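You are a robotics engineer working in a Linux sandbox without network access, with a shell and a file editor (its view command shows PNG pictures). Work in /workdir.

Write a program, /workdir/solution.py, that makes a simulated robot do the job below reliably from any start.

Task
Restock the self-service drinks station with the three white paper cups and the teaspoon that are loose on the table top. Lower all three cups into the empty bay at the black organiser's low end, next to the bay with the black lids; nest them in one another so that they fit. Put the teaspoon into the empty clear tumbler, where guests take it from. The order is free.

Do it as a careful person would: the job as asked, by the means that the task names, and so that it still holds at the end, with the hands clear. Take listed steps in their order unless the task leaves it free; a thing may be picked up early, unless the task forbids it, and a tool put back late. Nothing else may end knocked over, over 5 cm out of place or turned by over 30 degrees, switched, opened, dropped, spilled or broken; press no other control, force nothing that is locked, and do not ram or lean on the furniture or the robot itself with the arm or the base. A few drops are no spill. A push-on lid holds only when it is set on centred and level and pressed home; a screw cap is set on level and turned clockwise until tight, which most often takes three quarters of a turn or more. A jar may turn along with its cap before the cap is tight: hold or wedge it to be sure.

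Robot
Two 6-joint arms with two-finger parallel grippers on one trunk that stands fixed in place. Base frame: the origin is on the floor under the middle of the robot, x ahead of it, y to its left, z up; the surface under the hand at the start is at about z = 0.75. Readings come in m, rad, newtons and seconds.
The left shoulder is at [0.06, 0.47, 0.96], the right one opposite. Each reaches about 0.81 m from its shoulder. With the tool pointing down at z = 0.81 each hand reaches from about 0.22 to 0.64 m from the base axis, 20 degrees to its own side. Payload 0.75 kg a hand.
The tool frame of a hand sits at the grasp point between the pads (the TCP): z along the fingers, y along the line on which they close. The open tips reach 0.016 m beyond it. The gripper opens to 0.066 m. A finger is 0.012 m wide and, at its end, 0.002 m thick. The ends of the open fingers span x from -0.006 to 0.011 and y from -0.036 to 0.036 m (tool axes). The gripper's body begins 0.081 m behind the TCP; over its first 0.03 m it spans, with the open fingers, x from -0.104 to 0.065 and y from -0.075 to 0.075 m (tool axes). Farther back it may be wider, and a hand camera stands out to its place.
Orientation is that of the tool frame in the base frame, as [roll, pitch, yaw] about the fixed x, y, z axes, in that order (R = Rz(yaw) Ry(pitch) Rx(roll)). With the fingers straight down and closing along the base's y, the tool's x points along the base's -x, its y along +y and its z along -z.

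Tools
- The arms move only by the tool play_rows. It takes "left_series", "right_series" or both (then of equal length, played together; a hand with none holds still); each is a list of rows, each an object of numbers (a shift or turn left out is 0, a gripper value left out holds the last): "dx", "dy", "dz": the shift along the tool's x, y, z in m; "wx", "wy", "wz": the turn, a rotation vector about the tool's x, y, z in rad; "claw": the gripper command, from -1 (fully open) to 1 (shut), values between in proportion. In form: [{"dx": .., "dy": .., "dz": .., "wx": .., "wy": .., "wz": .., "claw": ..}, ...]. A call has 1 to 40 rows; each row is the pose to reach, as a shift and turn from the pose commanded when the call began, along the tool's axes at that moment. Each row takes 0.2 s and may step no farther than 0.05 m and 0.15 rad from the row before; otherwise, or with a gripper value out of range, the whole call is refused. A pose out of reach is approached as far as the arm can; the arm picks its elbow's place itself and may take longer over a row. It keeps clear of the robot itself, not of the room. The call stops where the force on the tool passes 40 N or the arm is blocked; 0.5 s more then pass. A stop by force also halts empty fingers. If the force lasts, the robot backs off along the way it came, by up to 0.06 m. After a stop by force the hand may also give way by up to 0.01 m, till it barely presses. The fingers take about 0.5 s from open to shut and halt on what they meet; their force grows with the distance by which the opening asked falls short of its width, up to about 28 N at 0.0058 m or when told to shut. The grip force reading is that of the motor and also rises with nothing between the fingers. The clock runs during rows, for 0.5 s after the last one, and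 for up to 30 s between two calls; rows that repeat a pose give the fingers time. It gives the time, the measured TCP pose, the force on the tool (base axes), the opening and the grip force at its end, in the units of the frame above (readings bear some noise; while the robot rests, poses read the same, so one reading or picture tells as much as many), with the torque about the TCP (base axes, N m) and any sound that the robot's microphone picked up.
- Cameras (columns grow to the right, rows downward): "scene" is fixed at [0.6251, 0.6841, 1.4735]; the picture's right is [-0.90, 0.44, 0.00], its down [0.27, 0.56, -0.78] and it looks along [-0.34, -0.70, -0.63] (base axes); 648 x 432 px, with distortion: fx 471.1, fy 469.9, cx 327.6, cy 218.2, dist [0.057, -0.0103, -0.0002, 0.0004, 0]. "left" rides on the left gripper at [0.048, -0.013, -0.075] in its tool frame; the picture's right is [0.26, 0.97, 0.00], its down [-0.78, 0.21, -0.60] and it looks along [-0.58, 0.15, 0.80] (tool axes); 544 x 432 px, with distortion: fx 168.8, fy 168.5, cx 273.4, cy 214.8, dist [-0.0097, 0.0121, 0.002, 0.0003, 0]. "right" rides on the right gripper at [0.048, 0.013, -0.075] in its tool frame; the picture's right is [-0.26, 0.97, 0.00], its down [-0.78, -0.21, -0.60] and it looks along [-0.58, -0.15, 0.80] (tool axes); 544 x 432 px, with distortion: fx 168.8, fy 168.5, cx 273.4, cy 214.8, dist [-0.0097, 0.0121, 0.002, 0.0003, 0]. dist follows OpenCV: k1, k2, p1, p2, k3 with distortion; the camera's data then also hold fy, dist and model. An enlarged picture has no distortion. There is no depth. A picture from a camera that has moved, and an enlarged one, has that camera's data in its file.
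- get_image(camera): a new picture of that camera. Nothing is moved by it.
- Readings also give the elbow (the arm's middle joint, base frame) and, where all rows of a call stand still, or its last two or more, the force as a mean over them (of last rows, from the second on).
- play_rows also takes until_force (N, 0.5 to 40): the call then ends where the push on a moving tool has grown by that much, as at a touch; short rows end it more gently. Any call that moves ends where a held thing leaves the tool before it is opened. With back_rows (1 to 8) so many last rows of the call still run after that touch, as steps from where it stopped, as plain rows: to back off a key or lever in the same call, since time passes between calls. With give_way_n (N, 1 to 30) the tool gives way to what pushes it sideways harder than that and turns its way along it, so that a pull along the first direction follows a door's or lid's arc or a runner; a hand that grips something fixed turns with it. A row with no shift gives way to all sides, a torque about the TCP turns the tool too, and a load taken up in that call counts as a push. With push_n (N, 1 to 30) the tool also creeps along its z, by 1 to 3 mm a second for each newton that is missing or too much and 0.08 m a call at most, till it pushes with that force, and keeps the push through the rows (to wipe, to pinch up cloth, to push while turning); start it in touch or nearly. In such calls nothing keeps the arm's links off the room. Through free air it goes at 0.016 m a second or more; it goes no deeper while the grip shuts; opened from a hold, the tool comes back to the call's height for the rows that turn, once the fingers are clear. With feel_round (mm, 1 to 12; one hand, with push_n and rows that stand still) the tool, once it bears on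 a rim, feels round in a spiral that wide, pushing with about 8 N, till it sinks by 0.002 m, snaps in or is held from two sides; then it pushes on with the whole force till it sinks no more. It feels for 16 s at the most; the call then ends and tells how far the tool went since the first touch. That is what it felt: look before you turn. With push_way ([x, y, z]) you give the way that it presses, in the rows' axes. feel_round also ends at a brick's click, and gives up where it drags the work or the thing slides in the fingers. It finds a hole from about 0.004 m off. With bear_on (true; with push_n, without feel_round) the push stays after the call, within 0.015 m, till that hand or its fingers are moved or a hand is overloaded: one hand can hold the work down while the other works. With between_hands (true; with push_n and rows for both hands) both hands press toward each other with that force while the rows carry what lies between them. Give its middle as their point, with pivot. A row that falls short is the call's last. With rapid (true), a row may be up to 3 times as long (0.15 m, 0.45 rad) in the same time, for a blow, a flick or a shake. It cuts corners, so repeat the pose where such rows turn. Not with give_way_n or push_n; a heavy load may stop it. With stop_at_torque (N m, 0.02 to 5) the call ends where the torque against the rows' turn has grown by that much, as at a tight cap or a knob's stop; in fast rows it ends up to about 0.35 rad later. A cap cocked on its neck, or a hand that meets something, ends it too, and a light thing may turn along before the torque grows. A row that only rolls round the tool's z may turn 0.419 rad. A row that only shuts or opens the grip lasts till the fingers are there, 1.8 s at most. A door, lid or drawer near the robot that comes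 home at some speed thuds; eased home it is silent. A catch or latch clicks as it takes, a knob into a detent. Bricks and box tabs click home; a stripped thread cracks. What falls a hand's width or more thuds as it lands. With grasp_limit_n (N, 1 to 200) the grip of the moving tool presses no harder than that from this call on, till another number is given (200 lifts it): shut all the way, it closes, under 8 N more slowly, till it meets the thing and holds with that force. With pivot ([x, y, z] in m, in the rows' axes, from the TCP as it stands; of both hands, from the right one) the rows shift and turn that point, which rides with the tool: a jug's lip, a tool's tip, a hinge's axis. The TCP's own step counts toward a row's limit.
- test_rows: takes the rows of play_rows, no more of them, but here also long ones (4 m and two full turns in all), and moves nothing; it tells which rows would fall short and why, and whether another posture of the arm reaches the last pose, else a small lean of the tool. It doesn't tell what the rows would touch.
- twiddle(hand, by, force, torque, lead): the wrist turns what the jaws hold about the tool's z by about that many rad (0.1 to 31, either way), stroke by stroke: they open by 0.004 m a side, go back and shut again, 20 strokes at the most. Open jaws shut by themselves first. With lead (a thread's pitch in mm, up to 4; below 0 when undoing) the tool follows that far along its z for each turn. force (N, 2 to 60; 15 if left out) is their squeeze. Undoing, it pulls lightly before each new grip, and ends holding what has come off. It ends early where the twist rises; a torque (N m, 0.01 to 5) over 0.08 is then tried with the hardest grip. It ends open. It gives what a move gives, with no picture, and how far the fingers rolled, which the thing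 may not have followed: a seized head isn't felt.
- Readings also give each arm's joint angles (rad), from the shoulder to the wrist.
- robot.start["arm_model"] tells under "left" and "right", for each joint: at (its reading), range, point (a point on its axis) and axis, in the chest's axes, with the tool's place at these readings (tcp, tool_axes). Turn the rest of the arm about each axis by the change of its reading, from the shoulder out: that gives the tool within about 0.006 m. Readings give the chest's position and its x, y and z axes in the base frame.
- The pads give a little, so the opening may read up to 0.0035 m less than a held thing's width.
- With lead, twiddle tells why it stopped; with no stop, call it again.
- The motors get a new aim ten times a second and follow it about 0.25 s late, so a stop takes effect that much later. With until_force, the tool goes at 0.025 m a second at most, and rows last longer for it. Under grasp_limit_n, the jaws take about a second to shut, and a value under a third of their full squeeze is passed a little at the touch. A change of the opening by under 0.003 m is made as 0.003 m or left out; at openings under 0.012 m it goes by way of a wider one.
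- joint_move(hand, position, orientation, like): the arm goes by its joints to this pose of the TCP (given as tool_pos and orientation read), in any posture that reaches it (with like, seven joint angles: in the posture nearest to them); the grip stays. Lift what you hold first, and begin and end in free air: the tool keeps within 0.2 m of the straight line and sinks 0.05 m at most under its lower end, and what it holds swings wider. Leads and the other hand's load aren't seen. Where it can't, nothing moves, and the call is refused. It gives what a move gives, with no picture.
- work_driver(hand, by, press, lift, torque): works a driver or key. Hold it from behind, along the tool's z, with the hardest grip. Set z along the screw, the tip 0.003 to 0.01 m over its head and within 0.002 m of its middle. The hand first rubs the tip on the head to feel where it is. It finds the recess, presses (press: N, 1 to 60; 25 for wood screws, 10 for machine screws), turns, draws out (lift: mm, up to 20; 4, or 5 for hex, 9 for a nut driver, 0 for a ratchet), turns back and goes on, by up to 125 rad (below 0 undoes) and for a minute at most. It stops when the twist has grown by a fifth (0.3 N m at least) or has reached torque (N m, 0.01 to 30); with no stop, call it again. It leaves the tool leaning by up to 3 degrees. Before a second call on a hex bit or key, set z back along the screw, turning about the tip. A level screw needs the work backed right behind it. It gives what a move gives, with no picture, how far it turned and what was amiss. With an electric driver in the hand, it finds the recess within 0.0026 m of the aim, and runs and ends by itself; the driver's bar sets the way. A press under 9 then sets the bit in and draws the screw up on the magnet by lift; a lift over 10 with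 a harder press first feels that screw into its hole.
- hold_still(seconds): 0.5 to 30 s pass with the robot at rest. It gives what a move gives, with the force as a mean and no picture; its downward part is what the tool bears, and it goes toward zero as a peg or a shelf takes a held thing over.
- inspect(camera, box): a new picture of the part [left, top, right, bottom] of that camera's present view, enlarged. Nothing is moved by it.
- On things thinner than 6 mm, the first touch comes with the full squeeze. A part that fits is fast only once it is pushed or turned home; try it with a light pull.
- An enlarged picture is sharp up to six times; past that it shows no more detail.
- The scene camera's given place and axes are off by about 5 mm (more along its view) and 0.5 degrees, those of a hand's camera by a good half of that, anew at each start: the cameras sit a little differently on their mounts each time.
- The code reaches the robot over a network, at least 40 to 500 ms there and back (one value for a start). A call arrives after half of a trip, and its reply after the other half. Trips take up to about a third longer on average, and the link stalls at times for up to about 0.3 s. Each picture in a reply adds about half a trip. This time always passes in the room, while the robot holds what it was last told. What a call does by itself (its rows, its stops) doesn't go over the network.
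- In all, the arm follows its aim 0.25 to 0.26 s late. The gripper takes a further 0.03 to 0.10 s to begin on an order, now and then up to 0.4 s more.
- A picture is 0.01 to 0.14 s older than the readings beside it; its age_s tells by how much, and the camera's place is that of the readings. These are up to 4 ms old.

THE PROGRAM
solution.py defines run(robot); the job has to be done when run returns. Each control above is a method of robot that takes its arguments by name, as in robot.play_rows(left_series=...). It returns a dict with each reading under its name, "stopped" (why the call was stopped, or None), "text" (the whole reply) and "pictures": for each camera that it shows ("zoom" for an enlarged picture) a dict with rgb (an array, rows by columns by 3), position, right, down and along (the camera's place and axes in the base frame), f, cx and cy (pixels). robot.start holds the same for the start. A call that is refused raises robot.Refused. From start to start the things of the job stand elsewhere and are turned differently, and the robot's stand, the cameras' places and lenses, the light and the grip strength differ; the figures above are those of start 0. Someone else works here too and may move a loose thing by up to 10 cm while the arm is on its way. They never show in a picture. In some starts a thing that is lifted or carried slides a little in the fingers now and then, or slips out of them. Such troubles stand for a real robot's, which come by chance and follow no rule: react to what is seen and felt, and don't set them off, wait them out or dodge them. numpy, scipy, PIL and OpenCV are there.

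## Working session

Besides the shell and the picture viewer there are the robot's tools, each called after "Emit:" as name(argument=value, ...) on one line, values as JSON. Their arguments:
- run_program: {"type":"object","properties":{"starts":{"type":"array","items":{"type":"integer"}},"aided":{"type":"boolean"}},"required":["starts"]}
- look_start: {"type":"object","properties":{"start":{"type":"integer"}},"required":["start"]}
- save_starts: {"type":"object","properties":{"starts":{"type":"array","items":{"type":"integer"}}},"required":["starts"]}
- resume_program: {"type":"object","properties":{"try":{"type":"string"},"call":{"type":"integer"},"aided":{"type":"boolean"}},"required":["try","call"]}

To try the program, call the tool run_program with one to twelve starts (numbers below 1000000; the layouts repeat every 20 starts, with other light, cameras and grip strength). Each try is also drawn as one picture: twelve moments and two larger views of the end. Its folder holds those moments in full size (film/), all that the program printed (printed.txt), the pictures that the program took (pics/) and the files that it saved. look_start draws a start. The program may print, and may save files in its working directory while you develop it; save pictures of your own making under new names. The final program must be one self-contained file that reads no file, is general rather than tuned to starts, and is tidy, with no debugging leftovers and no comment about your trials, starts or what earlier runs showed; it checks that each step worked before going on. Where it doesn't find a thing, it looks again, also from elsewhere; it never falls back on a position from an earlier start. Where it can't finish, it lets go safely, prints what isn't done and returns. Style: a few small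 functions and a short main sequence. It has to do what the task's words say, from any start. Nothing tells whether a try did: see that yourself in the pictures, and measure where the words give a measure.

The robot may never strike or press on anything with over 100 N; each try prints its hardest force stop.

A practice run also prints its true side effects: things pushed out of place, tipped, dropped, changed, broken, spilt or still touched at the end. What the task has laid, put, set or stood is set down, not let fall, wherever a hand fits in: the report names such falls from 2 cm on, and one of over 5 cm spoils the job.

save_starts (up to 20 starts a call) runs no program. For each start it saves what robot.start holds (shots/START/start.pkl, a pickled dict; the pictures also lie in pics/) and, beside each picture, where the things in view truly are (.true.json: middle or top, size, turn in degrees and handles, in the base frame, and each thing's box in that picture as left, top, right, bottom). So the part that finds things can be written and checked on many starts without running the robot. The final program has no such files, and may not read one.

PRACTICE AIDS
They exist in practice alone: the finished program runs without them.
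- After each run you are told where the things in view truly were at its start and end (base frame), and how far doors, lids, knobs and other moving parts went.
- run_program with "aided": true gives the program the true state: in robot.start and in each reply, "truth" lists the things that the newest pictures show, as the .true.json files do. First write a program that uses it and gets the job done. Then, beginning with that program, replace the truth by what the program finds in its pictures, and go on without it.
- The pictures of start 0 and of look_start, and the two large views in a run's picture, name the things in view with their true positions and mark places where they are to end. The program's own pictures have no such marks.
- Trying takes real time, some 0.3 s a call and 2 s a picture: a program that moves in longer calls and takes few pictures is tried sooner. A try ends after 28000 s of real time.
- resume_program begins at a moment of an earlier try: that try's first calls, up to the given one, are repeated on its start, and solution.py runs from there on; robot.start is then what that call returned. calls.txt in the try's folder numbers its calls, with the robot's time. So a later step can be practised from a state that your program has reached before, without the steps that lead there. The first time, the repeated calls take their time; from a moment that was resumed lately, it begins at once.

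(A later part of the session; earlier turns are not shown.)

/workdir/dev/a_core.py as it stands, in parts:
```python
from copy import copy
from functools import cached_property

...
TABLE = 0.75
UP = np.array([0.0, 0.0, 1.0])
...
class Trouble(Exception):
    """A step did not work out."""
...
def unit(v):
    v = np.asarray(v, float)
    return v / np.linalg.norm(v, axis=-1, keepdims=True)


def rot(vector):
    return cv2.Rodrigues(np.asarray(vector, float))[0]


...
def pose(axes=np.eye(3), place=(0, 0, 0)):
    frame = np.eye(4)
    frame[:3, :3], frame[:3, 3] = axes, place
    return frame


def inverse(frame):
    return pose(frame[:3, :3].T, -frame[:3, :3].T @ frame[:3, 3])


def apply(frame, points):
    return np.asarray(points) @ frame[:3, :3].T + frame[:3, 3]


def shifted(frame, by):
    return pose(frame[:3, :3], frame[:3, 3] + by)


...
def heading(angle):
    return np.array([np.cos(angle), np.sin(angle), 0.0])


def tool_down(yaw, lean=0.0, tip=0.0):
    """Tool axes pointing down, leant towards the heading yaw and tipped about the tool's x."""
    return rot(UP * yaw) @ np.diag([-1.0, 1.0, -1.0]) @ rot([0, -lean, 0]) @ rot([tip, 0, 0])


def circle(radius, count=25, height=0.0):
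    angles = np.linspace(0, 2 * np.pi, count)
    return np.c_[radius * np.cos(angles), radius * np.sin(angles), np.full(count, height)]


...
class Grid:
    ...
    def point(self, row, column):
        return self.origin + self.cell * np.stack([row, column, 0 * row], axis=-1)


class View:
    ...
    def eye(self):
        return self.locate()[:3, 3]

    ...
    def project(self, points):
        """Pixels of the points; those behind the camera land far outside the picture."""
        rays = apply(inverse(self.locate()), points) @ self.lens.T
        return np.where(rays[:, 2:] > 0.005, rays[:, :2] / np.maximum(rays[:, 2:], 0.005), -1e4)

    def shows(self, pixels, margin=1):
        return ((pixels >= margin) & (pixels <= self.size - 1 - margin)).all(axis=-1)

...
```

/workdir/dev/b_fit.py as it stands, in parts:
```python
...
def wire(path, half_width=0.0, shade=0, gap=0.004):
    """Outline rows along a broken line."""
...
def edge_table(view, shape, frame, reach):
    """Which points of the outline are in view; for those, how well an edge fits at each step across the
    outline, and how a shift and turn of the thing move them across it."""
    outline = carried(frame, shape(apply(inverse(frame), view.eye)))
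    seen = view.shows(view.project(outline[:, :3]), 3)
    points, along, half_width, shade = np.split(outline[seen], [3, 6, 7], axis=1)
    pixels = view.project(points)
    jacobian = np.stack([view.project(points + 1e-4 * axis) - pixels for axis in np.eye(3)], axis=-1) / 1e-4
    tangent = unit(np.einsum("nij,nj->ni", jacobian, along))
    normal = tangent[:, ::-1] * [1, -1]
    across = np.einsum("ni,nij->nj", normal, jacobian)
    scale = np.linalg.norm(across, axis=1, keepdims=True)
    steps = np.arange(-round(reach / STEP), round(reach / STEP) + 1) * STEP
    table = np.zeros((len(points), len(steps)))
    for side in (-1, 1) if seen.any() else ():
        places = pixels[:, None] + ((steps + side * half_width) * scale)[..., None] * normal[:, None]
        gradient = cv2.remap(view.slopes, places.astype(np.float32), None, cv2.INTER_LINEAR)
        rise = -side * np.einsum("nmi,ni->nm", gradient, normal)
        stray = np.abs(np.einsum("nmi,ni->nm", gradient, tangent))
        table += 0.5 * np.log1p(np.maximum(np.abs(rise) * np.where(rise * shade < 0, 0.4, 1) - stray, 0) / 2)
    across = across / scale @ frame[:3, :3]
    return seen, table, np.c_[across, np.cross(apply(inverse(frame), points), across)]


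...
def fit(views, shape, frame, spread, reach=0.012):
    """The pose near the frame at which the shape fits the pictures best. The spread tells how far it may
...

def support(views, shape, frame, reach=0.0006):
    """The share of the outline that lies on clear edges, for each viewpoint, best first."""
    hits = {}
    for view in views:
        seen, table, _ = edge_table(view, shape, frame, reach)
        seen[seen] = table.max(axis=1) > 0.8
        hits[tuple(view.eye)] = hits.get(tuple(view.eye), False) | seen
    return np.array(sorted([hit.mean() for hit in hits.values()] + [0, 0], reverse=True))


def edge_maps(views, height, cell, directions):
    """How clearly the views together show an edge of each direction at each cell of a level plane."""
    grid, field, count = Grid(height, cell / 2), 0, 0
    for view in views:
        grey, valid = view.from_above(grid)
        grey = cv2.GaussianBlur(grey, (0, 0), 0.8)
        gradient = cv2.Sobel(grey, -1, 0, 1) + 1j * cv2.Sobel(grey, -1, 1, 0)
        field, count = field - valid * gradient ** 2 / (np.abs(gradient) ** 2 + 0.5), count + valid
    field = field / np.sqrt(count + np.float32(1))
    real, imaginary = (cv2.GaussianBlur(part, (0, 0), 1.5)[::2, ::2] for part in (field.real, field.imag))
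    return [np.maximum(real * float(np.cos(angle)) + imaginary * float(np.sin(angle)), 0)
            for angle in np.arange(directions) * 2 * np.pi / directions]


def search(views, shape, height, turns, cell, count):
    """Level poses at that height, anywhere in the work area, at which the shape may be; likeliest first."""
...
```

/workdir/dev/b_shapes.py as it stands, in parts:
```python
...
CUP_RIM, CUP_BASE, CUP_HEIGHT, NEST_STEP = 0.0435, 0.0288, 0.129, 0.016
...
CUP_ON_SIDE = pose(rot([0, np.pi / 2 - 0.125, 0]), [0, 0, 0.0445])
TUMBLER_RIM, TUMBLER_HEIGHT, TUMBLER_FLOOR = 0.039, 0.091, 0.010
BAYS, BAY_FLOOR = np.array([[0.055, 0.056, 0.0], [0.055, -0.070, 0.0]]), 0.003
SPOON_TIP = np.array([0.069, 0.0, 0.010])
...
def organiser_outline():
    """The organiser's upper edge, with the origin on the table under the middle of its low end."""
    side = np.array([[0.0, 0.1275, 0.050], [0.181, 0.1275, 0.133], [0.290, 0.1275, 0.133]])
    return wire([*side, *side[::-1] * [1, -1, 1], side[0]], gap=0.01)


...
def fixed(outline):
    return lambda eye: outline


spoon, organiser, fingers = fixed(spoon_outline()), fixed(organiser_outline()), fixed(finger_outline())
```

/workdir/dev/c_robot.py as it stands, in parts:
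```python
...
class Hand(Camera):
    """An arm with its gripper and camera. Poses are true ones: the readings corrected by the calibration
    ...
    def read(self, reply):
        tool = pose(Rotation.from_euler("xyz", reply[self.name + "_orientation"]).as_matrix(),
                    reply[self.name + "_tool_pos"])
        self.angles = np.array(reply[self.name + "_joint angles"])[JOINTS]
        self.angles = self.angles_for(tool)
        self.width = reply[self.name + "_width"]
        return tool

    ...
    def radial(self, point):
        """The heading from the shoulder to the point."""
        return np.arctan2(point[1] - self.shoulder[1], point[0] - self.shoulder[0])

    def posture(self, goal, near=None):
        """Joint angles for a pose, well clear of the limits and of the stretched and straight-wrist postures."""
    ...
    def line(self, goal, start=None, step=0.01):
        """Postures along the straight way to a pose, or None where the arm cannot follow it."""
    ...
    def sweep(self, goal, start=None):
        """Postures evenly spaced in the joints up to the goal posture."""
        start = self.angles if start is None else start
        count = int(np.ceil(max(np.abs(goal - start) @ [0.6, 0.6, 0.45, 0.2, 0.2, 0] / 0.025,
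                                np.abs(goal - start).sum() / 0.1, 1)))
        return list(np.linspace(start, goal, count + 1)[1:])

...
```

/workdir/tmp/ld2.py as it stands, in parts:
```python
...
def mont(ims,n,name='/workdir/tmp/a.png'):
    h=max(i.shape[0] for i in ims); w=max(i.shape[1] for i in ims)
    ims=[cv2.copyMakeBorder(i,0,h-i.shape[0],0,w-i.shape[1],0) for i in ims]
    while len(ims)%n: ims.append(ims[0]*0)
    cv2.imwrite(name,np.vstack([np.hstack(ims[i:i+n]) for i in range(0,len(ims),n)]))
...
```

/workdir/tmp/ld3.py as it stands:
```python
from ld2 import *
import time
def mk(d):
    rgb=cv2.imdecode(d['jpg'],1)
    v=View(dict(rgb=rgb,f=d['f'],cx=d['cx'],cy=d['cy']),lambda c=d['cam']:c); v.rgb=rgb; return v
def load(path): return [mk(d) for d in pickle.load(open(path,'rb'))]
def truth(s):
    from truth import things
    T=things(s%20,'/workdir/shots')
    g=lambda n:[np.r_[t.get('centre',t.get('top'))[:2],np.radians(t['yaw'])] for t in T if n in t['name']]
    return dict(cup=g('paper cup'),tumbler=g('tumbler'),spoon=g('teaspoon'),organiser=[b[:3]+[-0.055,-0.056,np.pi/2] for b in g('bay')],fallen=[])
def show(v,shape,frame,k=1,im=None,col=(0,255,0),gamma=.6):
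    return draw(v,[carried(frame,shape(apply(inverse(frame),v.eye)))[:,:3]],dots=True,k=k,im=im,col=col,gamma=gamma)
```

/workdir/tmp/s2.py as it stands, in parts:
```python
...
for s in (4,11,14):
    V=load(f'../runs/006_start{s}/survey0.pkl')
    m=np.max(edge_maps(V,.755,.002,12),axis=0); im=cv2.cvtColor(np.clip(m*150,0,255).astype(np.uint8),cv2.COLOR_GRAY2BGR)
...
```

View /workdir/tmp/a.png

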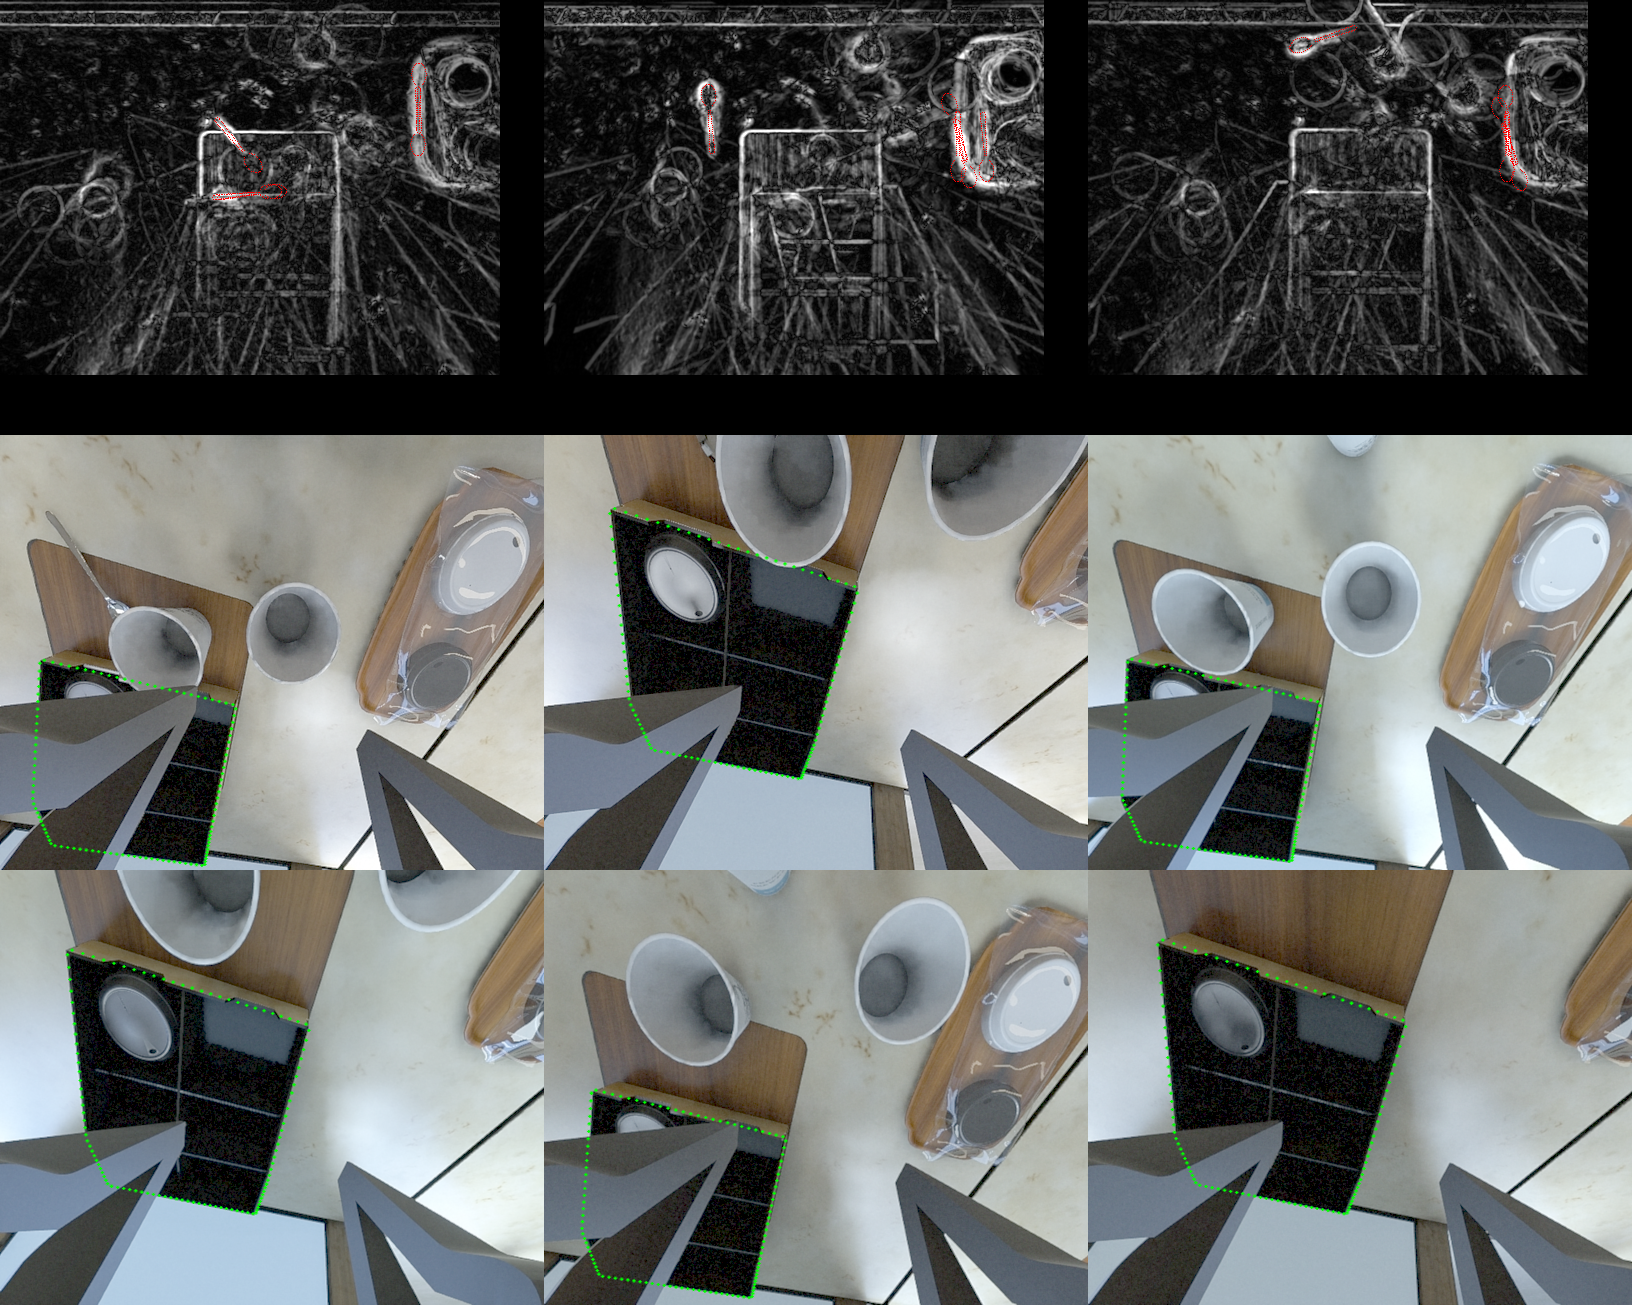

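```bash
cd /workdir && sed -i 's/gradient = cv2.remap(view.slopes, places.astype(np.float32), None, cv2.INTER_LINEAR)/gradient = cv2.remap(view.slopes, places.astype(np.float32), None, cv2.INTER_CUBIC)/' dev/b_fit.py && cat > tmp/s3.py <<'EOF'
from ld3 import *
def sup2(views,shape,frame,reach):
    hits = {}
    for view in views:
        seen, table, _ = edge_table(view, shape, frame, reach)
        seen[seen] = (table.max(axis=1) > 0.8)&(table[:,1:-1].max(axis=1)>table[:,[0,-1]].max(axis=1))
        hits[tuple(view.eye)] = hits.get(tuple(view.eye), False) | seen
    return np.array(sorted([hit.mean() for hit in hits.values()] + [0, 0], reverse=True))
O=spoon(UP); n=unit(np.cross(O[:,3:6],UP)); n*=np.sign((n*(O[:,:3]-np.c_[O[:,0].clip(-.06,.05),0*O[:,0],0*O[:,0]])).sum(1))[:,None]
H=O.copy(); H[:,:3]+=.008*n; halo=fixed(H)
for s in (0,2,4,6,7,9,11,12,14,15,18,19):
    V=load(f'../runs/006_start{s}/survey0.pkl'); T=truth(s)
    C=search(V,spoon,.75,90,.002,10); R=[]
    for c in C:
        f=fit(V,spoon,c,[.002,.002,0,0,0,.04]); e=np.linalg.norm(f[:2,3]-T['spoon'][0][:2])
        R.append([e<.02,*sup2(V,spoon,f,.001)[:3],*sup2(V,spoon,f,.0014)[:3],*support(V,halo,f)[:3]])
    R=np.array(R); t=R[:,0]>0
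    print(s,np.flatnonzero(t),'true',R[t][:,1:].ravel(),'\n      false max',R[~t][:,1:7].max(0),'diff',(R[t][:,1:4].mean()-R[t][:,7:].mean()).round(2),(R[~t][:,1:4].mean(1)-R[~t][:,7:].mean(1)).max().round(2))
EOF
cd tmp && python s3.py
```

```text
0 [0] true [0.82 0.53 0.53 0.87 0.64 0.6  0.36 0.32 0.29] 
      false max [0.48 0.36 0.31 0.52 0.36 0.35] diff 0.3 0.1
2 [0] true [0.82 0.57 0.55 0.86 0.6  0.6  0.36 0.19 0.12] 
      false max [0.47 0.39 0.34 0.56 0.42 0.42] diff 0.42 0.22
4 [0] true [0.73 0.57 0.48 0.77 0.68 0.62 0.16 0.14 0.12] 
      false max [0.56 0.47 0.38 0.66 0.53 0.47] diff 0.45 0.07
6 [0] true [0.68 0.57 0.42 0.77 0.7  0.62 0.39 0.36 0.29] 
      false max [0.4  0.27 0.26 0.49 0.34 0.34] diff 0.21 0.09
7 [0] true [0.64 0.52 0.52 0.79 0.62 0.61 0.34 0.29 0.22] 
      false max [0.57 0.39 0.35 0.64 0.53 0.45] diff 0.28 0.08
9 [0] true [0.73 0.58 0.48 0.87 0.77 0.66 0.43 0.21 0.21] 
      false max [0.6  0.35 0.29 0.7  0.43 0.38] diff 0.32 0.06
11 [3] true [0.81 0.81 0.77 0.82 0.82 0.81 0.47 0.39 0.3 ] 
      false max [0.56 0.39 0.35 0.61 0.6  0.52] diff 0.41 0.03
12 [0] true [0.82 0.71 0.64 0.9  0.75 0.61 0.3  0.22 0.08] 
      false max [0.61 0.35 0.31 0.71 0.45 0.38] diff 0.52 0.23
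14 [2] true [0.69 0.52 0.45 0.88 0.82 0.53 0.26 0.19 0.18] 
      false max [0.49 0.3  0.25 0.55 0.34 0.31] diff 0.34 0.11
15 [0] true [0.88 0.71 0.71 0.92 0.87 0.82 0.4  0.36 0.34] 
      false max [0.43 0.27 0.26 0.52 0.39 0.34] diff 0.4 0.12
18 [0] true [0.7  0.68 0.68 0.79 0.79 0.74 0.29 0.25 0.19] 
      false max [0.49 0.43 0.43 0.56 0.53 0.48] diff 0.44 0.16
19 [0] true [0.69 0.64 0.61 0.78 0.7  0.61 0.34 0.29 0.29] 
      false max [0.51 0.27 0.25 0.57 0.32 0.31] diff 0.34 0.12
```

```bash
cd /workdir && python - <<'EOF'
s=open('dev/b_fit.py').read()
a=s.index('def support('); b=s.index('def edge_maps')
s=s[:a]+'''def support(views, shape, frame):
    """The share of the outline that lies on clear edges, for each viewpoint, best first."""
    hits = {}
    for view in views:
        seen, table, _ = edge_table(view, shape, frame, 0.0014)
        seen[seen] = table[:, 1:-1].max(axis=1) > np.maximum(table[:, [0, -1]].max(axis=1), 0.8)
        hits[tuple(view.eye)] = hits.get(tuple(view.eye), False) | seen
    return np.array(sorted([hit.mean() for hit in hits.values()] + [0, 0, 0], reverse=True))


'''+s[b:]
s+='''

def find(views, shape, heights, turns=1, cell=0.002, count=5, lift=0.0):
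    """Likely poses of a level thing, each with its support from the three best viewpoints; best first."""
    spread = [cell, cell, lift, 0, 0, np.pi / turns if turns > 1 else 0]
    frames = [fit(views, shape, frame, spread) for height in heights
              for frame in search(views, shape, height, turns, cell, count)]
    return sorted(((support(views, shape, frame)[:3].mean(), frame) for frame in frames), key=lambda found: -found[0])
'''
open('dev/b_fit.py','w').write(s)
EOF
cat > tmp/s4.py <<'EOF'
from ld3 import *
for s in (0,2,4,6,7,9,11,12,14,15,18,19):
    V=load(f'../runs/006_start{s}/survey0.pkl'); T=truth(s); o=''
    for n,a in dict(cup=(cup_rim,[.879,.898],1,.002,5,.003),tumbler=(tumbler_rim,[.841],1,.002,4,.001),organiser=(organiser,[.75],90,.004,3),fallen=(fallen_cup,[.75],48,.004,4)).items():
        R=find(V,*a); ok=[min([np.linalg.norm(f[:2,3]-t[:2]) for t in T[n]]+[9])<.02 for _,f in R]
        o+=f" {n[:3]} {np.array([r[0] for r,k in zip(R,ok) if k][:4])} F {max([r[0] for r,k in zip(R,ok) if not k]+[0]):.2f}"
        if n=='organiser': org=R[0][1]
    o+=' lids '+str([round(float(support(V,lid_rim,fit(V,lid_rim,org@pose(place=b+[0,0,.042]),[.005,.005,.004,0,0,0]))[:3].mean()),2) for b in BAYS])
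    print(s,o)
EOF
cd tmp && python s4.py
```

```text
0  cup [0.97 0.89 0.86 0.65] F 0.19 tum [0.84] F 0.26 org [0.52] F 0.30 fal [] F 0.38 lids [0.12, 0.49]
2  cup [0.95 0.9  0.88 0.83] F 0.26 tum [0.96] F 0.31 org [0.56] F 0.22 fal [] F 0.32 lids [0.12, 0.47]
4  cup [0.96 0.94 0.88 0.85] F 0.23 tum [0.94] F 0.33 org [0.59] F 0.23 fal [] F 0.30 lids [0.15, 0.56]
6  cup [0.92 0.91 0.88 0.73] F 0.23 tum [0.94] F 0.19 org [0.49] F 0.26 fal [] F 0.22 lids [0.18, 0.37]
7  cup [0.98 0.94 0.88 0.88] F 0.20 tum [0.89] F 0.28 org [0.53] F 0.22 fal [] F 0.32 lids [0.09, 0.59]
9  cup [0.99 0.99 0.92 0.61] F 0.37 tum [0.91] F 0.43 org [0.42] F 0.25 fal [] F 0.22 lids [0.15, 0.56]
11  cup [1.   0.99 0.97 0.53] F 0.39 tum [0.95] F 0.46 org [0.46] F 0.25 fal [] F 0.30 lids [0.18, 0.61]
12  cup [0.96 0.94 0.81 0.57] F 0.35 tum [0.92] F 0.24 org [0.43] F 0.24 fal [] F 0.37 lids [0.14, 0.51]
14  cup [0.99 0.95 0.95 0.93] F 0.19 tum [0.98] F 0.19 org [0.44] F 0.20 fal [] F 0.30 lids [0.17, 0.52]
15  cup [0.91 0.84 0.8  0.74] F 0.14 tum [0.91] F 0.21 org [0.55] F 0.25 fal [] F 0.26 lids [0.09, 0.44]
18  cup [0.96 0.88 0.86 0.41] F 0.22 tum [0.94] F 0.33 org [0.36] F 0.22 fal [] F 0.27 lids [0.16, 0.56]
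19  cup [1.   0.98 0.96 0.78] F 0.26 tum [0.85] F 0.24 org [0.56] F 0.29 fal [] F 0.25 lids [0.14, 0.54]
```

```bash
cd /workdir && cat > tmp/s5.py <<'EOF'
from ld3 import *
from scipy.optimize import minimize
def shape(p):
    W,x2,x3,h0,h2,h3,x0,hf=p
    side=np.array([[0,W,h0],[x2,W,h2],[x3,W,h3]])
    segs=[(side[0],side[1],18),(side[1],side[2],11),(side[2],side[2]*[1,-1,1],25),(side[0]*[1,-1,1],side[1]*[1,-1,1],18),(side[1]*[1,-1,1],side[2]*[1,-1,1],11),(np.array([x0,W,hf]),np.array([x0,-W,hf]),25)]
    return fixed(np.array([[*(a+(i+.5)/n*(b-a)),*unit(b-a),0,0] for a,b,n in segs for i in range(n)]))
p0=np.array([.1275,.181,.29,.05,.133,.133,0,.05])
for s in (0,4,9,11,14,18):
    V=load(f'../runs/006_start{s}/survey0.pkl')
    f=find(V,organiser,[.75],60,.004,1)[0][1]; p=p0.copy()
    def sc(p,f): return sum(edge_table(v,shape(p),f,0.0002)[1][:,1].sum() for v in V)
    for it in range(2):
        for k in (0,1,2,3,4,5,7):
            ds=np.arange(-4,5)*(.001 if it==0 else .0004)*(2 if k in(1,2) else 1)
            p[k]+=ds[np.argmax([sc(p+d*np.eye(8)[k],f) for d in ds])]
        f=fit(V,shape(p),f,[.002,.002,0,0,0,.01])
    print(s,p*1000,support(V,shape(p),f)[:3],f[:2,3]*1000,truth(s)['organiser'][0][:2]*1000)
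EOF
cd tmp && python s5.py
```

```text
0 [126.9 177.8 287.6  51.8 133.  134.4   0.   52.4] [0.79 0.69 0.52] [534.03 107.  ] [541. 107.]
4 [126.1 177.8 290.   51.4 132.6 133.    0.   55.6] [0.95 0.68 0.53] [538.91 104.57] [541. 107.]
9 [126.5 178.6 290.   51.2 133.4 135.    0.   54.8] [0.82 0.52 0.47] [543.57 104.54] [541. 107.]
11 [127.1 179.  290.   51.  132.6 134.4   0.   54.4] [0.86 0.63 0.35] [536.85 102.49] [541. 107.]
14 [126.5 181.  290.   50.4 133.  133.4   0.   50. ] [0.81 0.52 0.47] [533.58 112.44] [541. 107.]
18 [125.9 179.4 287.6  51.6 133.  132.    0.   54.6] [0.69 0.5  0.46] [536.17 108.6 ] [541. 107.]
```

```bash
cd /workdir && python - <<'EOF'
s=open('dev/b_shapes.py').read()
s=s.replace('''    side = np.array([[0.0, 0.1275, 0.050], [0.181, 0.1275, 0.133], [0.290, 0.1275, 0.133]])
    return wire([*side, *side[::-1] * [1, -1, 1], side[0]], gap=0.01)
''','''    side = np.array([[0.0, 0.1265, 0.0513], [0.179, 0.1265, 0.133], [0.289, 0.1265, 0.1337]])
    return np.r_[wire([*side, *side[::-1] * [1, -1, 1]], gap=0.01),
                 wire([[0, 0.1265, 0.0545], [0, -0.1265, 0.0545]], gap=0.01)]
''')
open('dev/b_shapes.py','w').write(s)
EOF
cat > dev/d_plan.py <<'EOF'


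# ---------------------------------------------------------------- what is on the table

class Layout:
    """The things on the table, as found in a set of pictures."""

    def __init__(self, views, with_spoon):
        best = lambda found, least: found[0][1] if found[0][0] > least else None
        self.organiser = best(find(views, organiser, [TABLE], turns=90, cell=0.004, count=3), 0.33)
        self.tumbler = best(find(views, tumbler_rim, [TABLE + TUMBLER_HEIGHT], lift=0.001), 0.55)
        self.spoon = best(find(views, spoon, [TABLE], turns=90, count=12), 0.5) if with_spoon else None
        self.bay, self.stack, self.cups = None if self.organiser is None else self.empty_bay(views), None, []
        rims = TABLE + CUP_HEIGHT + NEST_STEP * np.arange(3)
        self.add_cups(frame for score, frame in find(views, cup_rim, rims, lift=0.003) if score > 0.6)
        if len(self.cups) + self.stacked() < 3:
            fallen = find(views, fallen_cup, [TABLE], turns=48, cell=0.004)
            self.add_cups(frame @ CUP_ON_SIDE for score, frame in fallen if score > 0.5)

    def empty_bay(self, views):
        """The floor of the bay at the low end that does not hold the lids."""
        lids = [fit(views, lid_rim, self.organiser @ pose(place=bay + 0.042 * UP), [0.005, 0.005, 0.004, 0, 0, 0])
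                for bay in BAYS]
        empty = np.argmin([support(views, lid_rim, frame)[:3].mean() for frame in lids])
        return apply(self.organiser, BAYS[empty] + BAY_FLOOR * UP)

    def add_cups(self, frames):
        for frame in frames:
            if any(apart(frame, other) < 0.04 for other in self.all_cups()):
                continue
            if self.bay is not None and apart(frame, pose(place=self.bay)) < 0.045 and frame[2, 2] > 0.9:
                self.stack = frame
            else:
                self.cups.append(frame)

    def all_cups(self):
        return self.cups + ([] if self.stack is None else [self.stack])

    def stacked(self):
        return 0 if self.stack is None else 1 + round((self.stack[2, 3] - self.bay[2] - CUP_HEIGHT) / NEST_STEP)

    def blocks(self):
        """Upright solids round the things and the robot's stand: frame of the top, half sizes, corner radius."""
        blocks = [(pose(place=[0, 0, 0.835]), [0.165, 1], 0)]
        if self.organiser is not None:
            blocks += [(self.organiser @ pose(place=[x, 0, top]), [0.289 - x, 0.127], 0)
                       for x, top in ((0.1445, 0.075), (0.17, 0.10), (0.195, 0.135))]
        if self.tumbler is not None:
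            blocks.append((self.tumbler, [0, 0], TUMBLER_RIM + 0.002))
        for frame in self.all_cups():
            for depth, radius in ((0, CUP_RIM), (0.5, 0.037), (1, CUP_BASE)):
                middle = apply(frame, -depth * CUP_HEIGHT * UP)
                blocks.append((pose(place=middle + radius * np.hypot(*frame[:2, 2]) * UP), [0, 0], radius + 0.002))
        return blocks


def apart(frame, other):
    return np.linalg.norm(frame[:2, 3] - other[:2, 3])


def clearance(points, blocks):
    """The least distance from the points to the blocks."""
    gaps = []
    for frame, half, radius in blocks:
        local = apply(inverse(frame), points)
        beside = np.linalg.norm(np.maximum(np.abs(local[:, :2]) - half, 0), axis=1) - radius
        gaps.append(np.maximum(beside, local[:, 2]).min())
    return min(gaps)


# ---------------------------------------------------------------- choosing grips and ways

def box(x, y, z):
    """Points that fill a box."""
    axes = [np.linspace(low, high, 2 + int((high - low) / 0.03)) for low, high in (x, y, z)]
    return np.stack(np.meshgrid(*axes), axis=-1).reshape(-1, 3)


PALM = np.r_[box((-0.03, 0.025), (-0.04, 0.04), (-0.07, -0.03)), box((-0.025, 0.03), (-0.075, 0.075), (-0.11, -0.07)),
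             box((0.03, 0.065), (-0.03, 0.03), (-0.09, -0.06)), box((-0.12, -0.06), (-0.03, 0.03), (-0.135, -0.085)),
             box((-0.035, 0.035), (-0.035, 0.035), (-0.24, -0.11))]
GRIPPER = np.r_[PALM, box((-0.002, 0.009), (-0.017, 0.017), (0.0, 0.016))]
TURNS = np.arange(24) * np.pi / 12


class Cup:
    name, shape, opening, hover = "cup", staticmethod(cup), 0.028, 0.035
    body = np.r_[circle(CUP_RIM), circle(0.037, height=-CUP_HEIGHT / 2), circle(CUP_BASE, height=-CUP_HEIGHT)]
    at_rest, in_hand = [0.004, 0.004, 0.002, 0.015, 0.015, 0], [0.003, 0.003, 0.003, 0.05, 0.05, 0]

    @staticmethod
    def grips():
        """Pinches of the rim, as poses of the tool in the cup's frame, each with what speaks against it."""
        for lean, side, turn in product((0.44, 0.7, 0.95), (1, -1), TURNS):
            axes = tool_down(turn, 0, -side * 0.1) @ rot([0, -lean, 0])
            wall = 0.0427 * heading(turn - side * np.pi / 2) - 0.007 * UP
            yield pose(axes, wall - axes @ [0.003, 0, 0.008]), 0.5 * (lean - 0.44) + 0.15 * (side < 0)

    @staticmethod
    def standing(place):
        """The poses in which a cup stands on that point."""
        return [pose(rot(UP * turn), place + CUP_HEIGHT * UP) for turn in TURNS]


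class Spoon:
    name, shape, opening, hover = "teaspoon", staticmethod(spoon), 0.024, 0.03
    body = spoon(UP)[::4, :3]
    at_rest, in_hand = [0.004, 0.004, 0, 0, 0, 0.06], [0.003, 0.002, 0.002, 0.08, 0.08, 0.04]

    @staticmethod
    def grips():
        """Pinches of the handle, the camera facing the bowl and the fingertips just clear of the table."""
        for lean in (0.45, 0.3, 0.15, 0, -0.15, -0.3):
            axes = tool_down(np.pi, -lean)
            tips = [0.0037, 0, 0.016]
            yield pose(axes, [-0.019, 0, 0.0015 + 0.005 * abs(np.sin(lean))] - axes @ tips), 0.3 * abs(lean - 0.35)

    @staticmethod
    def standing(place):
        """The poses in which the spoon lies on that point."""
        return [pose(rot(UP * turn), place) for turn in TURNS]

    @staticmethod
    def leaning(tumbler):
        """The poses in which the spoon stands on its bowl in the tumbler, leaning towards the rim."""
        floor = tumbler[:3, 3] - (TUMBLER_HEIGHT - TUMBLER_FLOOR) * UP
        frames = (rot(UP * turn) @ rot([0, np.pi / 2 - 0.42, 0]) for turn in TURNS)
        return [pose(axes, floor + 0.016 * heading(turn) - axes @ SPOON_TIP) for axes, turn in zip(frames, TURNS)]


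def ease(hand, tool, approach, blocks):
    """How comfortably the hand takes a pose from the approach offset; below zero if it cannot."""
    poses = (tool, shifted(tool, approach))
    if min(min(clearance(apply(each, GRIPPER), blocks), apply(each, PALM)[:, 2].min() - TABLE) for each in poses) < 0.008:
        return -np.inf
    postures = [hand.posture(each) for each in poses]
    if any(angles is None for angles in postures) or np.abs(postures[0] - postures[1]).max() > 1:
        return -np.inf
    return min(0.45, *map(hand.freedom, postures)) - 0.03 * abs(postures[0][5]) - 0.05 * abs(postures[0][3])


def best_target(hand, grip, targets, rise, blocks):
    """Of the poses that a held thing may end in, the one that the hand brings it to most easily, and how easily."""
    scores = [ease(hand, target @ grip, rise * UP, blocks) for target in targets]
    return max(scores), targets[np.argmax(scores)]


def way_up(hand, angles, points, height, blocks):
    """Postures from the given one up until all points pass that height, drawing in if the reach needs it."""
    tool = hand.tool(angles)
    rise = max(height - apply(tool, points)[:, 2].min(), 0)
    for pull in (0, 0.04, 0.08, 0.12):
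        path = hand.line(shifted(tool, rise * UP - pull * heading(hand.radial(tool[:3, 3]))), angles)
        if path and (pull == 0 or is_clear(hand, path, points, blocks, 0.008)):
            return path
    return None


def is_clear(hand, path, points, blocks, margin):
    swept = np.concatenate([apply(hand.tool(angles), points) for angles in path])
    return min(clearance(swept, blocks), swept[:, 2].min() - TABLE) > margin


def route(hand, goal, points, blocks):
    """Legs of a way to the goal posture: up, across above everything, and down."""
    ceiling = max(frame[2, 3] for frame, _, _ in blocks)
    for spare in (0.025, 0.05, 0.09):
        up, down = (way_up(hand, angles, points, ceiling + spare, blocks) for angles in (hand.angles, goal))
        if up and down and is_clear(hand, across := hand.sweep(down[-1], up[-1]), points, blocks, 0.02):
            return up, across, down[-2::-1] + [goal]
    raise Trouble(f"the {hand.name} arm finds no free way")
EOF
sed -i 's/^from functools import cached_property/from functools import cached_property\nfrom itertools import product/' dev/a_core.py
cat > tmp/p1.py <<'EOF'
from ld3 import *
class R: start=pickle.load(open('/workdir/shots/0/start.pkl','rb'))
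H=[Hand(R,'left'),Hand(R,'right')]
for s in range(20):
    T=truth(s); L=Layout.__new__(Layout)
    o=T['organiser'][0]; L.organiser=pose(place=[*o[:2],.75]); L.bay=apply(L.organiser,BAYS[0]+.003*UP); L.tumbler=pose(place=[*T['tumbler'][0][:2],.841]); L.cups=[]; L.stack=pose(place=L.bay+.161*UP)
    sp=pose(rot(UP*T['spoon'][0][2]),[*T['spoon'][0][:2],.75]); B=L.blocks(); Bp=[b for b in B if b[0] is not L.tumbler]
    t0=time.time(); o=''
    for h in H:
        o+=f' {h.name[0]}: '
        for g,c in Spoon.grips():
            a=ease(h,sp@g,.03*UP,B); b=best_target(h,g,Spoon.leaning(L.tumbler),.095,Bp)[0]
            o+=f'{max(a,-.99):5.2f}/{max(b,-.99):5.2f}'.replace('0.','.').replace('-.99','  - ')
    print(s,o,round(time.time()-t0,1))
EOF
cd tmp && python p1.py
```

```text
0  l:   - /  -   - /  -   - /  -   - /  -  .03/  -  .09/  -  r:   - / .35 .11/ .34 .20/ .32 .27/ .31 .31/ .28 .33/ .17 1.4
1  l:   - /  -   - /  -   - /  -  .11/  -  .16/  -  .18/  -  r:   - / .27  - / .24  - / .21 .07/ .15 .02/ .11-.01/ .04 1.0
2  l:   - /  -   - /  -   - /  -   - /  -   - /  -  .08/  -  r:   - / .35  - / .34  - / .33  - / .30  - / .28 .38/ .18 1.3
3  l:  .01/  - -.04/  -   - /  -   - /  -   - /  -   - /  -  r:  .25/ .28 .37/ .26 .45/ .22 .45/ .18 .34/ .12 .10/ .04 1.1
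4  l: -.04/  -  .02/  -  .06/  -  .07/  -  .06/  -  .03/  -  r:  .15/ .36 .06/ .34-.01/ .32  - / .29  - / .26  - / .16 1.3
5  l:   - /  -   - /  -   - /  -   - /  -  .06/  -  .20/  -  r:  .36/ .28 .36/ .22 .34/ .19 .31/ .14 .24/ .11 .16/ .04 1.0
6  l:  .33/  -  .33/  -  .31/ .02 .27/-.05 .20/-.11 .11/-.17 r:   - / .36  - / .34  - / .32  - / .30  - / .26  - / .15 1.4
7  l:  .39/  -  .41/  -  .42/ .02 .42/-.06 .38/-.09 .31/  -  r:   - / .27  - / .21  - / .13  - / .12  - / .07  - / .00 1.0
8  l:   - /  -   - /  -   - /  -   - /  -  .39/  -  .38/  -  r:   - / .25  - / .19  - / .09  - / .07 .19/ .05 .07/-.02 0.9
9  l:  .06/  - -.01/  -   - /  -   - /  -   - /  -   - /  -  r:  .30/ .30 .41/ .23 .44/ .20 .45/ .20 .30/ .13 .06/ .06 1.0
10  l:   - /  -   - /  -   - /  -   - /  -   - /  -   - /  -  r:   - / .29 .38/ .24 .39/ .20 .39/ .19 .38/ .12 .37/ .05 1.0
11  l:   - /  -   - /  -   - /  -   - /  -   - /  -   - /  -  r:   - / .36 .15/ .34 .25/ .32 .34/ .30 .40/ .24 .39/ .15 1.2
12  l:   - /  -   - /  -   - /  -   - /  -   - /  -   - /  -  r:   - / .36  - / .34  - / .32  - / .29  - / .22  - / .13 1.2
13  l:   - /  -   - /  -   - /  -   - /  -   - /  -   - /  -  r:  .16/ .36 .29/ .34 .39/ .32 .44/ .29 .40/ .25 .17/ .16 1.3
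14  l:   - /  -   - /  -   - /  -   - /  -   - /  -   - /  -  r:   - / .36  - / .34  - / .32  - / .29  - / .24  - / .15 1.2
15  l:   - /  -   - /  -   - / .00  - /  - -.05/-.17-.04/-.23 r:   - / .35  - / .34  - / .32  - / .31  - / .24 .02/ .16 1.4
16  l:   - /  -   - /  -   - /  -   - /  -   - /  -   - /  -  r:  .08/ .26 .23/ .20 .35/ .14 .45/ .11 .44/ .08 .20/ .01 0.9
17  l:   - /  -   - /  -  .03/-.00 .10/-.07 .14/-.12 .15/-.18 r:   - / .37 .08/ .32 .19/ .32 .28/ .27 .33/ .20 .36/ .12 1.4
18  l:  .30/  -  .27/  -  .21/  -  .12/  - -.01/  -   - /  -  r:  .05/ .35 .05/ .34 .02/ .33-.03/ .31  - / .30  - / .20 1.5
19  l:  .03/  -  .19/  -  .33/  -  .24/  -  .17/  -  .13/  -  r:   - / .26  - / .23  - / .20 .15/ .15 .26/ .08 .33/ .01 1.0
```

```bash
cd /workdir && cat > tmp/s6.py <<'EOF'
from ld3 import *
ims=[]
line=fixed(wire([[0,-.3,0],[0,.3,0]],gap=.02))
for s in (4,9,15):
    V=load(f'../runs/006_start{s}/survey0.pkl')
    zs=np.arange(.72,.87,.002); xs=np.arange(.10,.22,.001)
    M=np.array([[sum(edge_table(v,line,pose(place=[x,0,z]),0.0002)[1][:,1].sum() for v in V) for x in xs[::2]] for z in zs[::2]])
    pk=np.argwhere(M==cv2.dilate(M,np.ones((5,5)))); pk=pk[np.argsort(-M[tuple(pk.T)])[:6]]
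    print(s,[(round(xs[::2][j],3),round(zs[::2][i],3),int(M[i,j])) for i,j in pk])
    for v in (V[0],V[8],V[9]):
        im=None
        for (i,j),c in zip(pk[:4],((0,255,0),(0,0,255),(255,0,0),(0,255,255))): im=show(v,line,pose(place=[xs[::2][j],0,zs[::2][i]]),im=im,col=c,gamma=.45)
        ims.append(im)
mont(ims,3)
EOF
cd tmp && python s6.py | sed 's/np.float64//g'
```

```text
4 [((0.196), (0.736), 175), ((0.198), (0.748), 169), ((0.176), (0.764), 122), ((0.17), (0.74), 107), ((0.212), (0.808), 83), ((0.192), (0.824), 76)]
9 [((0.202), (0.752), 271), ((0.186), (0.728), 150), ((0.21), (0.812), 150), ((0.18), (0.72), 144), ((0.214), (0.768), 142), ((0.18), (0.772), 136)]
15 [((0.198), (0.748), 231), ((0.176), (0.768), 151), ((0.214), (0.86), 124), ((0.186), (0.72), 101), ((0.218), (0.8), 94), ((0.204), (0.836), 92)]
```

View /workdir/tmp/a.png

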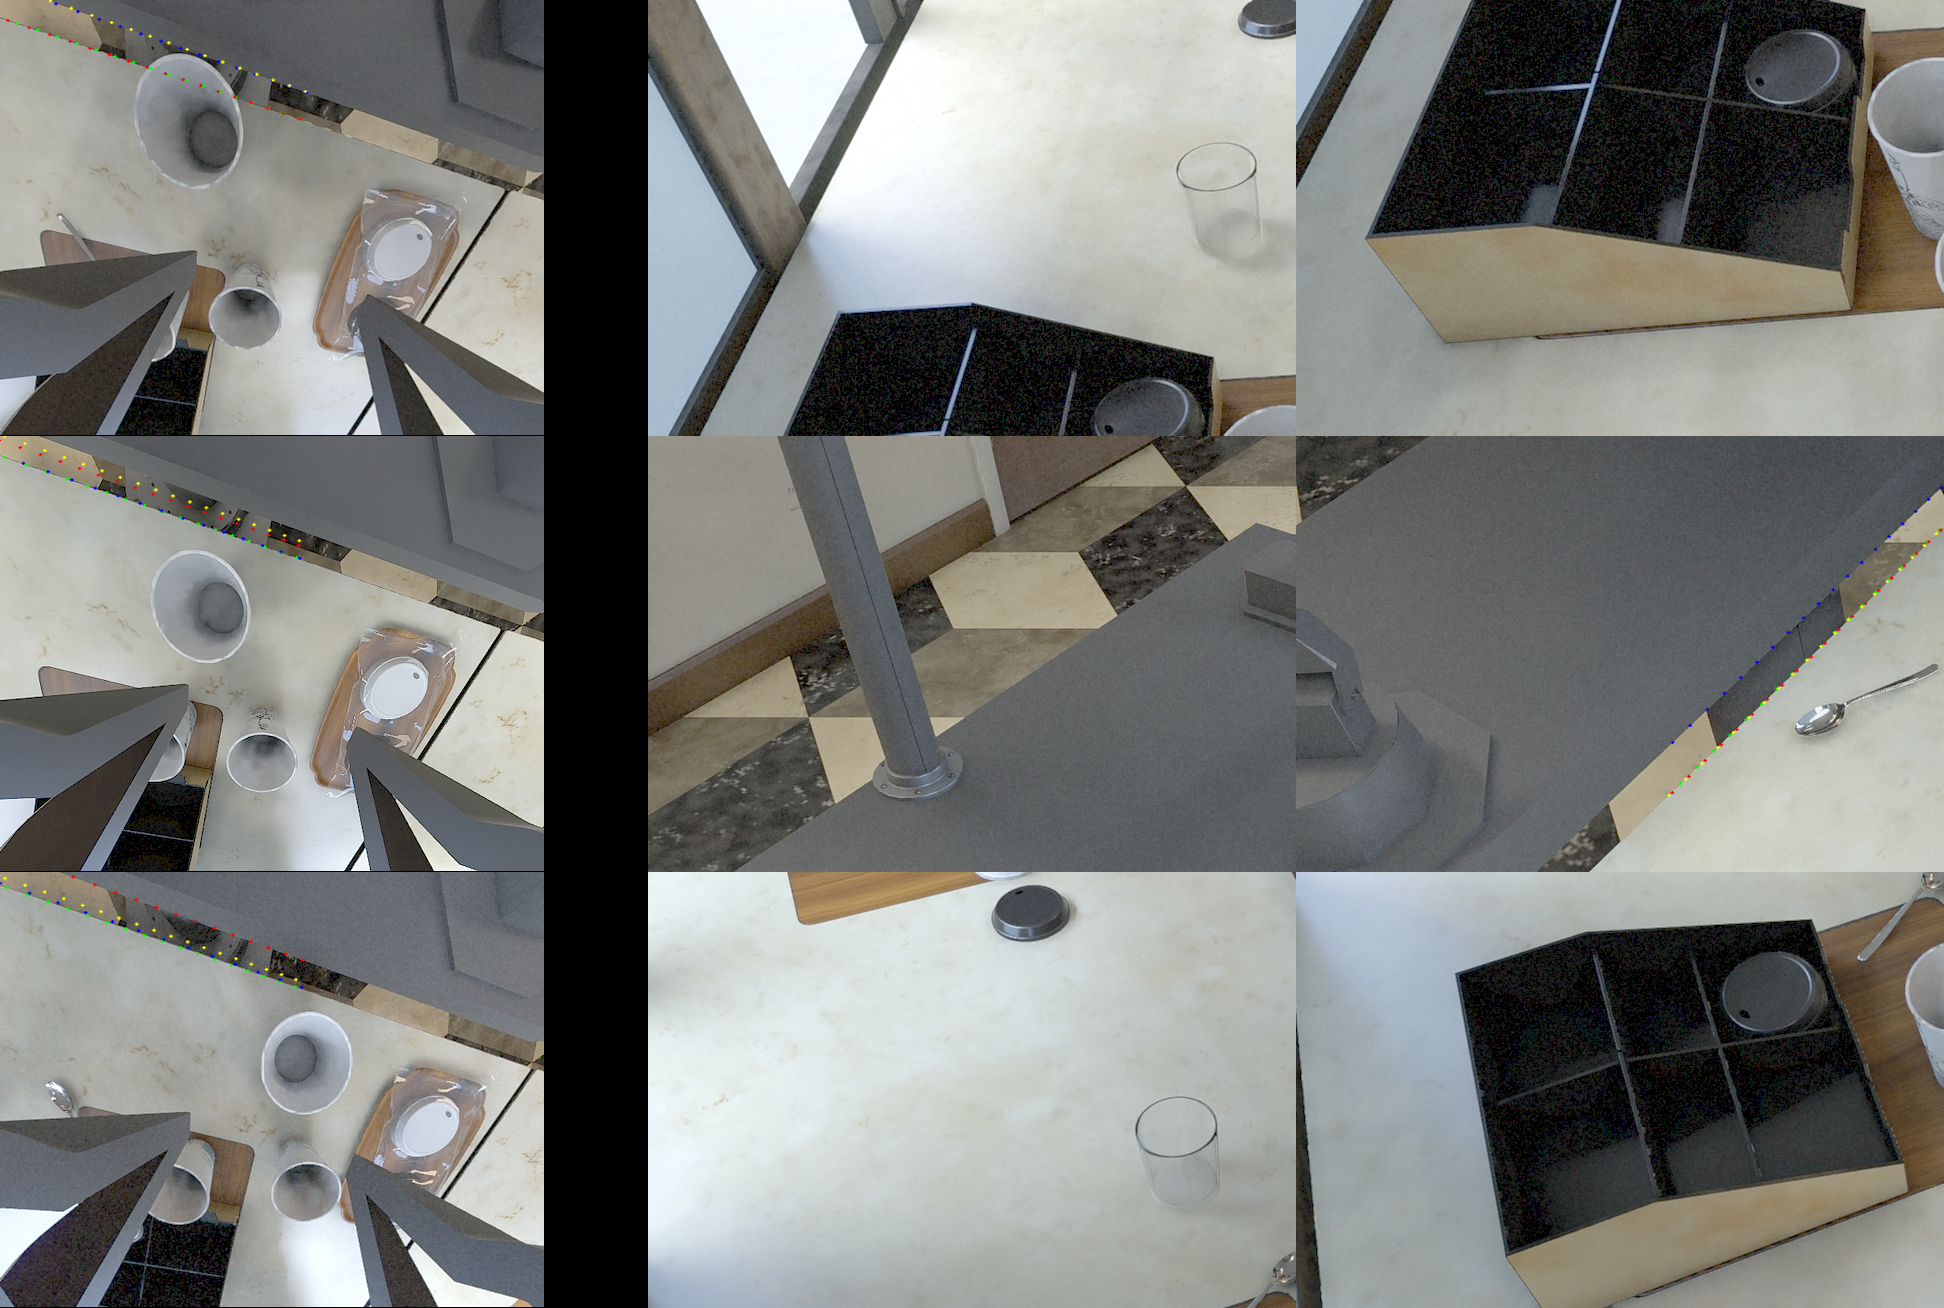

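```bash
cd /workdir && cat > tmp/s7.py <<'EOF'
from ld3 import *
for s in (2,9,11,12,19,7):
    V=load(f'../runs/006_start{s}/survey0.pkl'); zs=np.arange(.755,.86,.001)
    for k,v in enumerate(V):
        if k not in (0,4) and k<8: continue
        ys=np.linspace(-.3,.3,200)
        P=np.array([[.179,y,z] for z in zs for y in ys]); uv=v.project(P); ok=v.shows(uv).reshape(len(zs),-1).all(0)
        if ok.sum()<50: continue
        g=cv2.remap(v.grey,uv.reshape(len(zs),-1,2).astype(np.float32),None,1)[:,ok]
        d=np.abs(np.median(g[2:]-g[:-2],axis=1)); m=zs[1:-1]>.785
        print(s,k,'bottom',zs[1:-1][~m][d[~m].argmax()].round(3),'top',zs[1:-1][m][d[m].argmax()].round(3),d[m].max().round(2))
EOF
cd tmp && python s7.py
```

```text
2 10 bottom 0.783 top 0.787 0.09
2 12 bottom 0.779 top 0.845 0.64
9 0 bottom 0.763 top 0.829 0.21
9 9 bottom 0.769 top 0.833 0.17
9 12 bottom 0.769 top 0.833 0.33
11 0 bottom 0.782 top 0.791 0.6
11 4 bottom 0.785 top 0.789 0.37
11 9 bottom 0.776 top 0.841 0.05
11 11 bottom 0.777 top 0.84 0.36
12 10 bottom 0.78 top 0.842 0.08
12 12 bottom 0.781 top 0.844 0.21
19 4 bottom 0.764 top 0.83 0.17
19 11 bottom 0.769 top 0.832 0.38
19 12 bottom 0.77 top 0.835 0.1
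19 15 bottom 0.77 top 0.835 0.26
7 0 bottom 0.775 top 0.839 0.05
7 11 bottom 0.773 top 0.836 0.2
7 15 bottom 0.771 top 0.836 0.89
```

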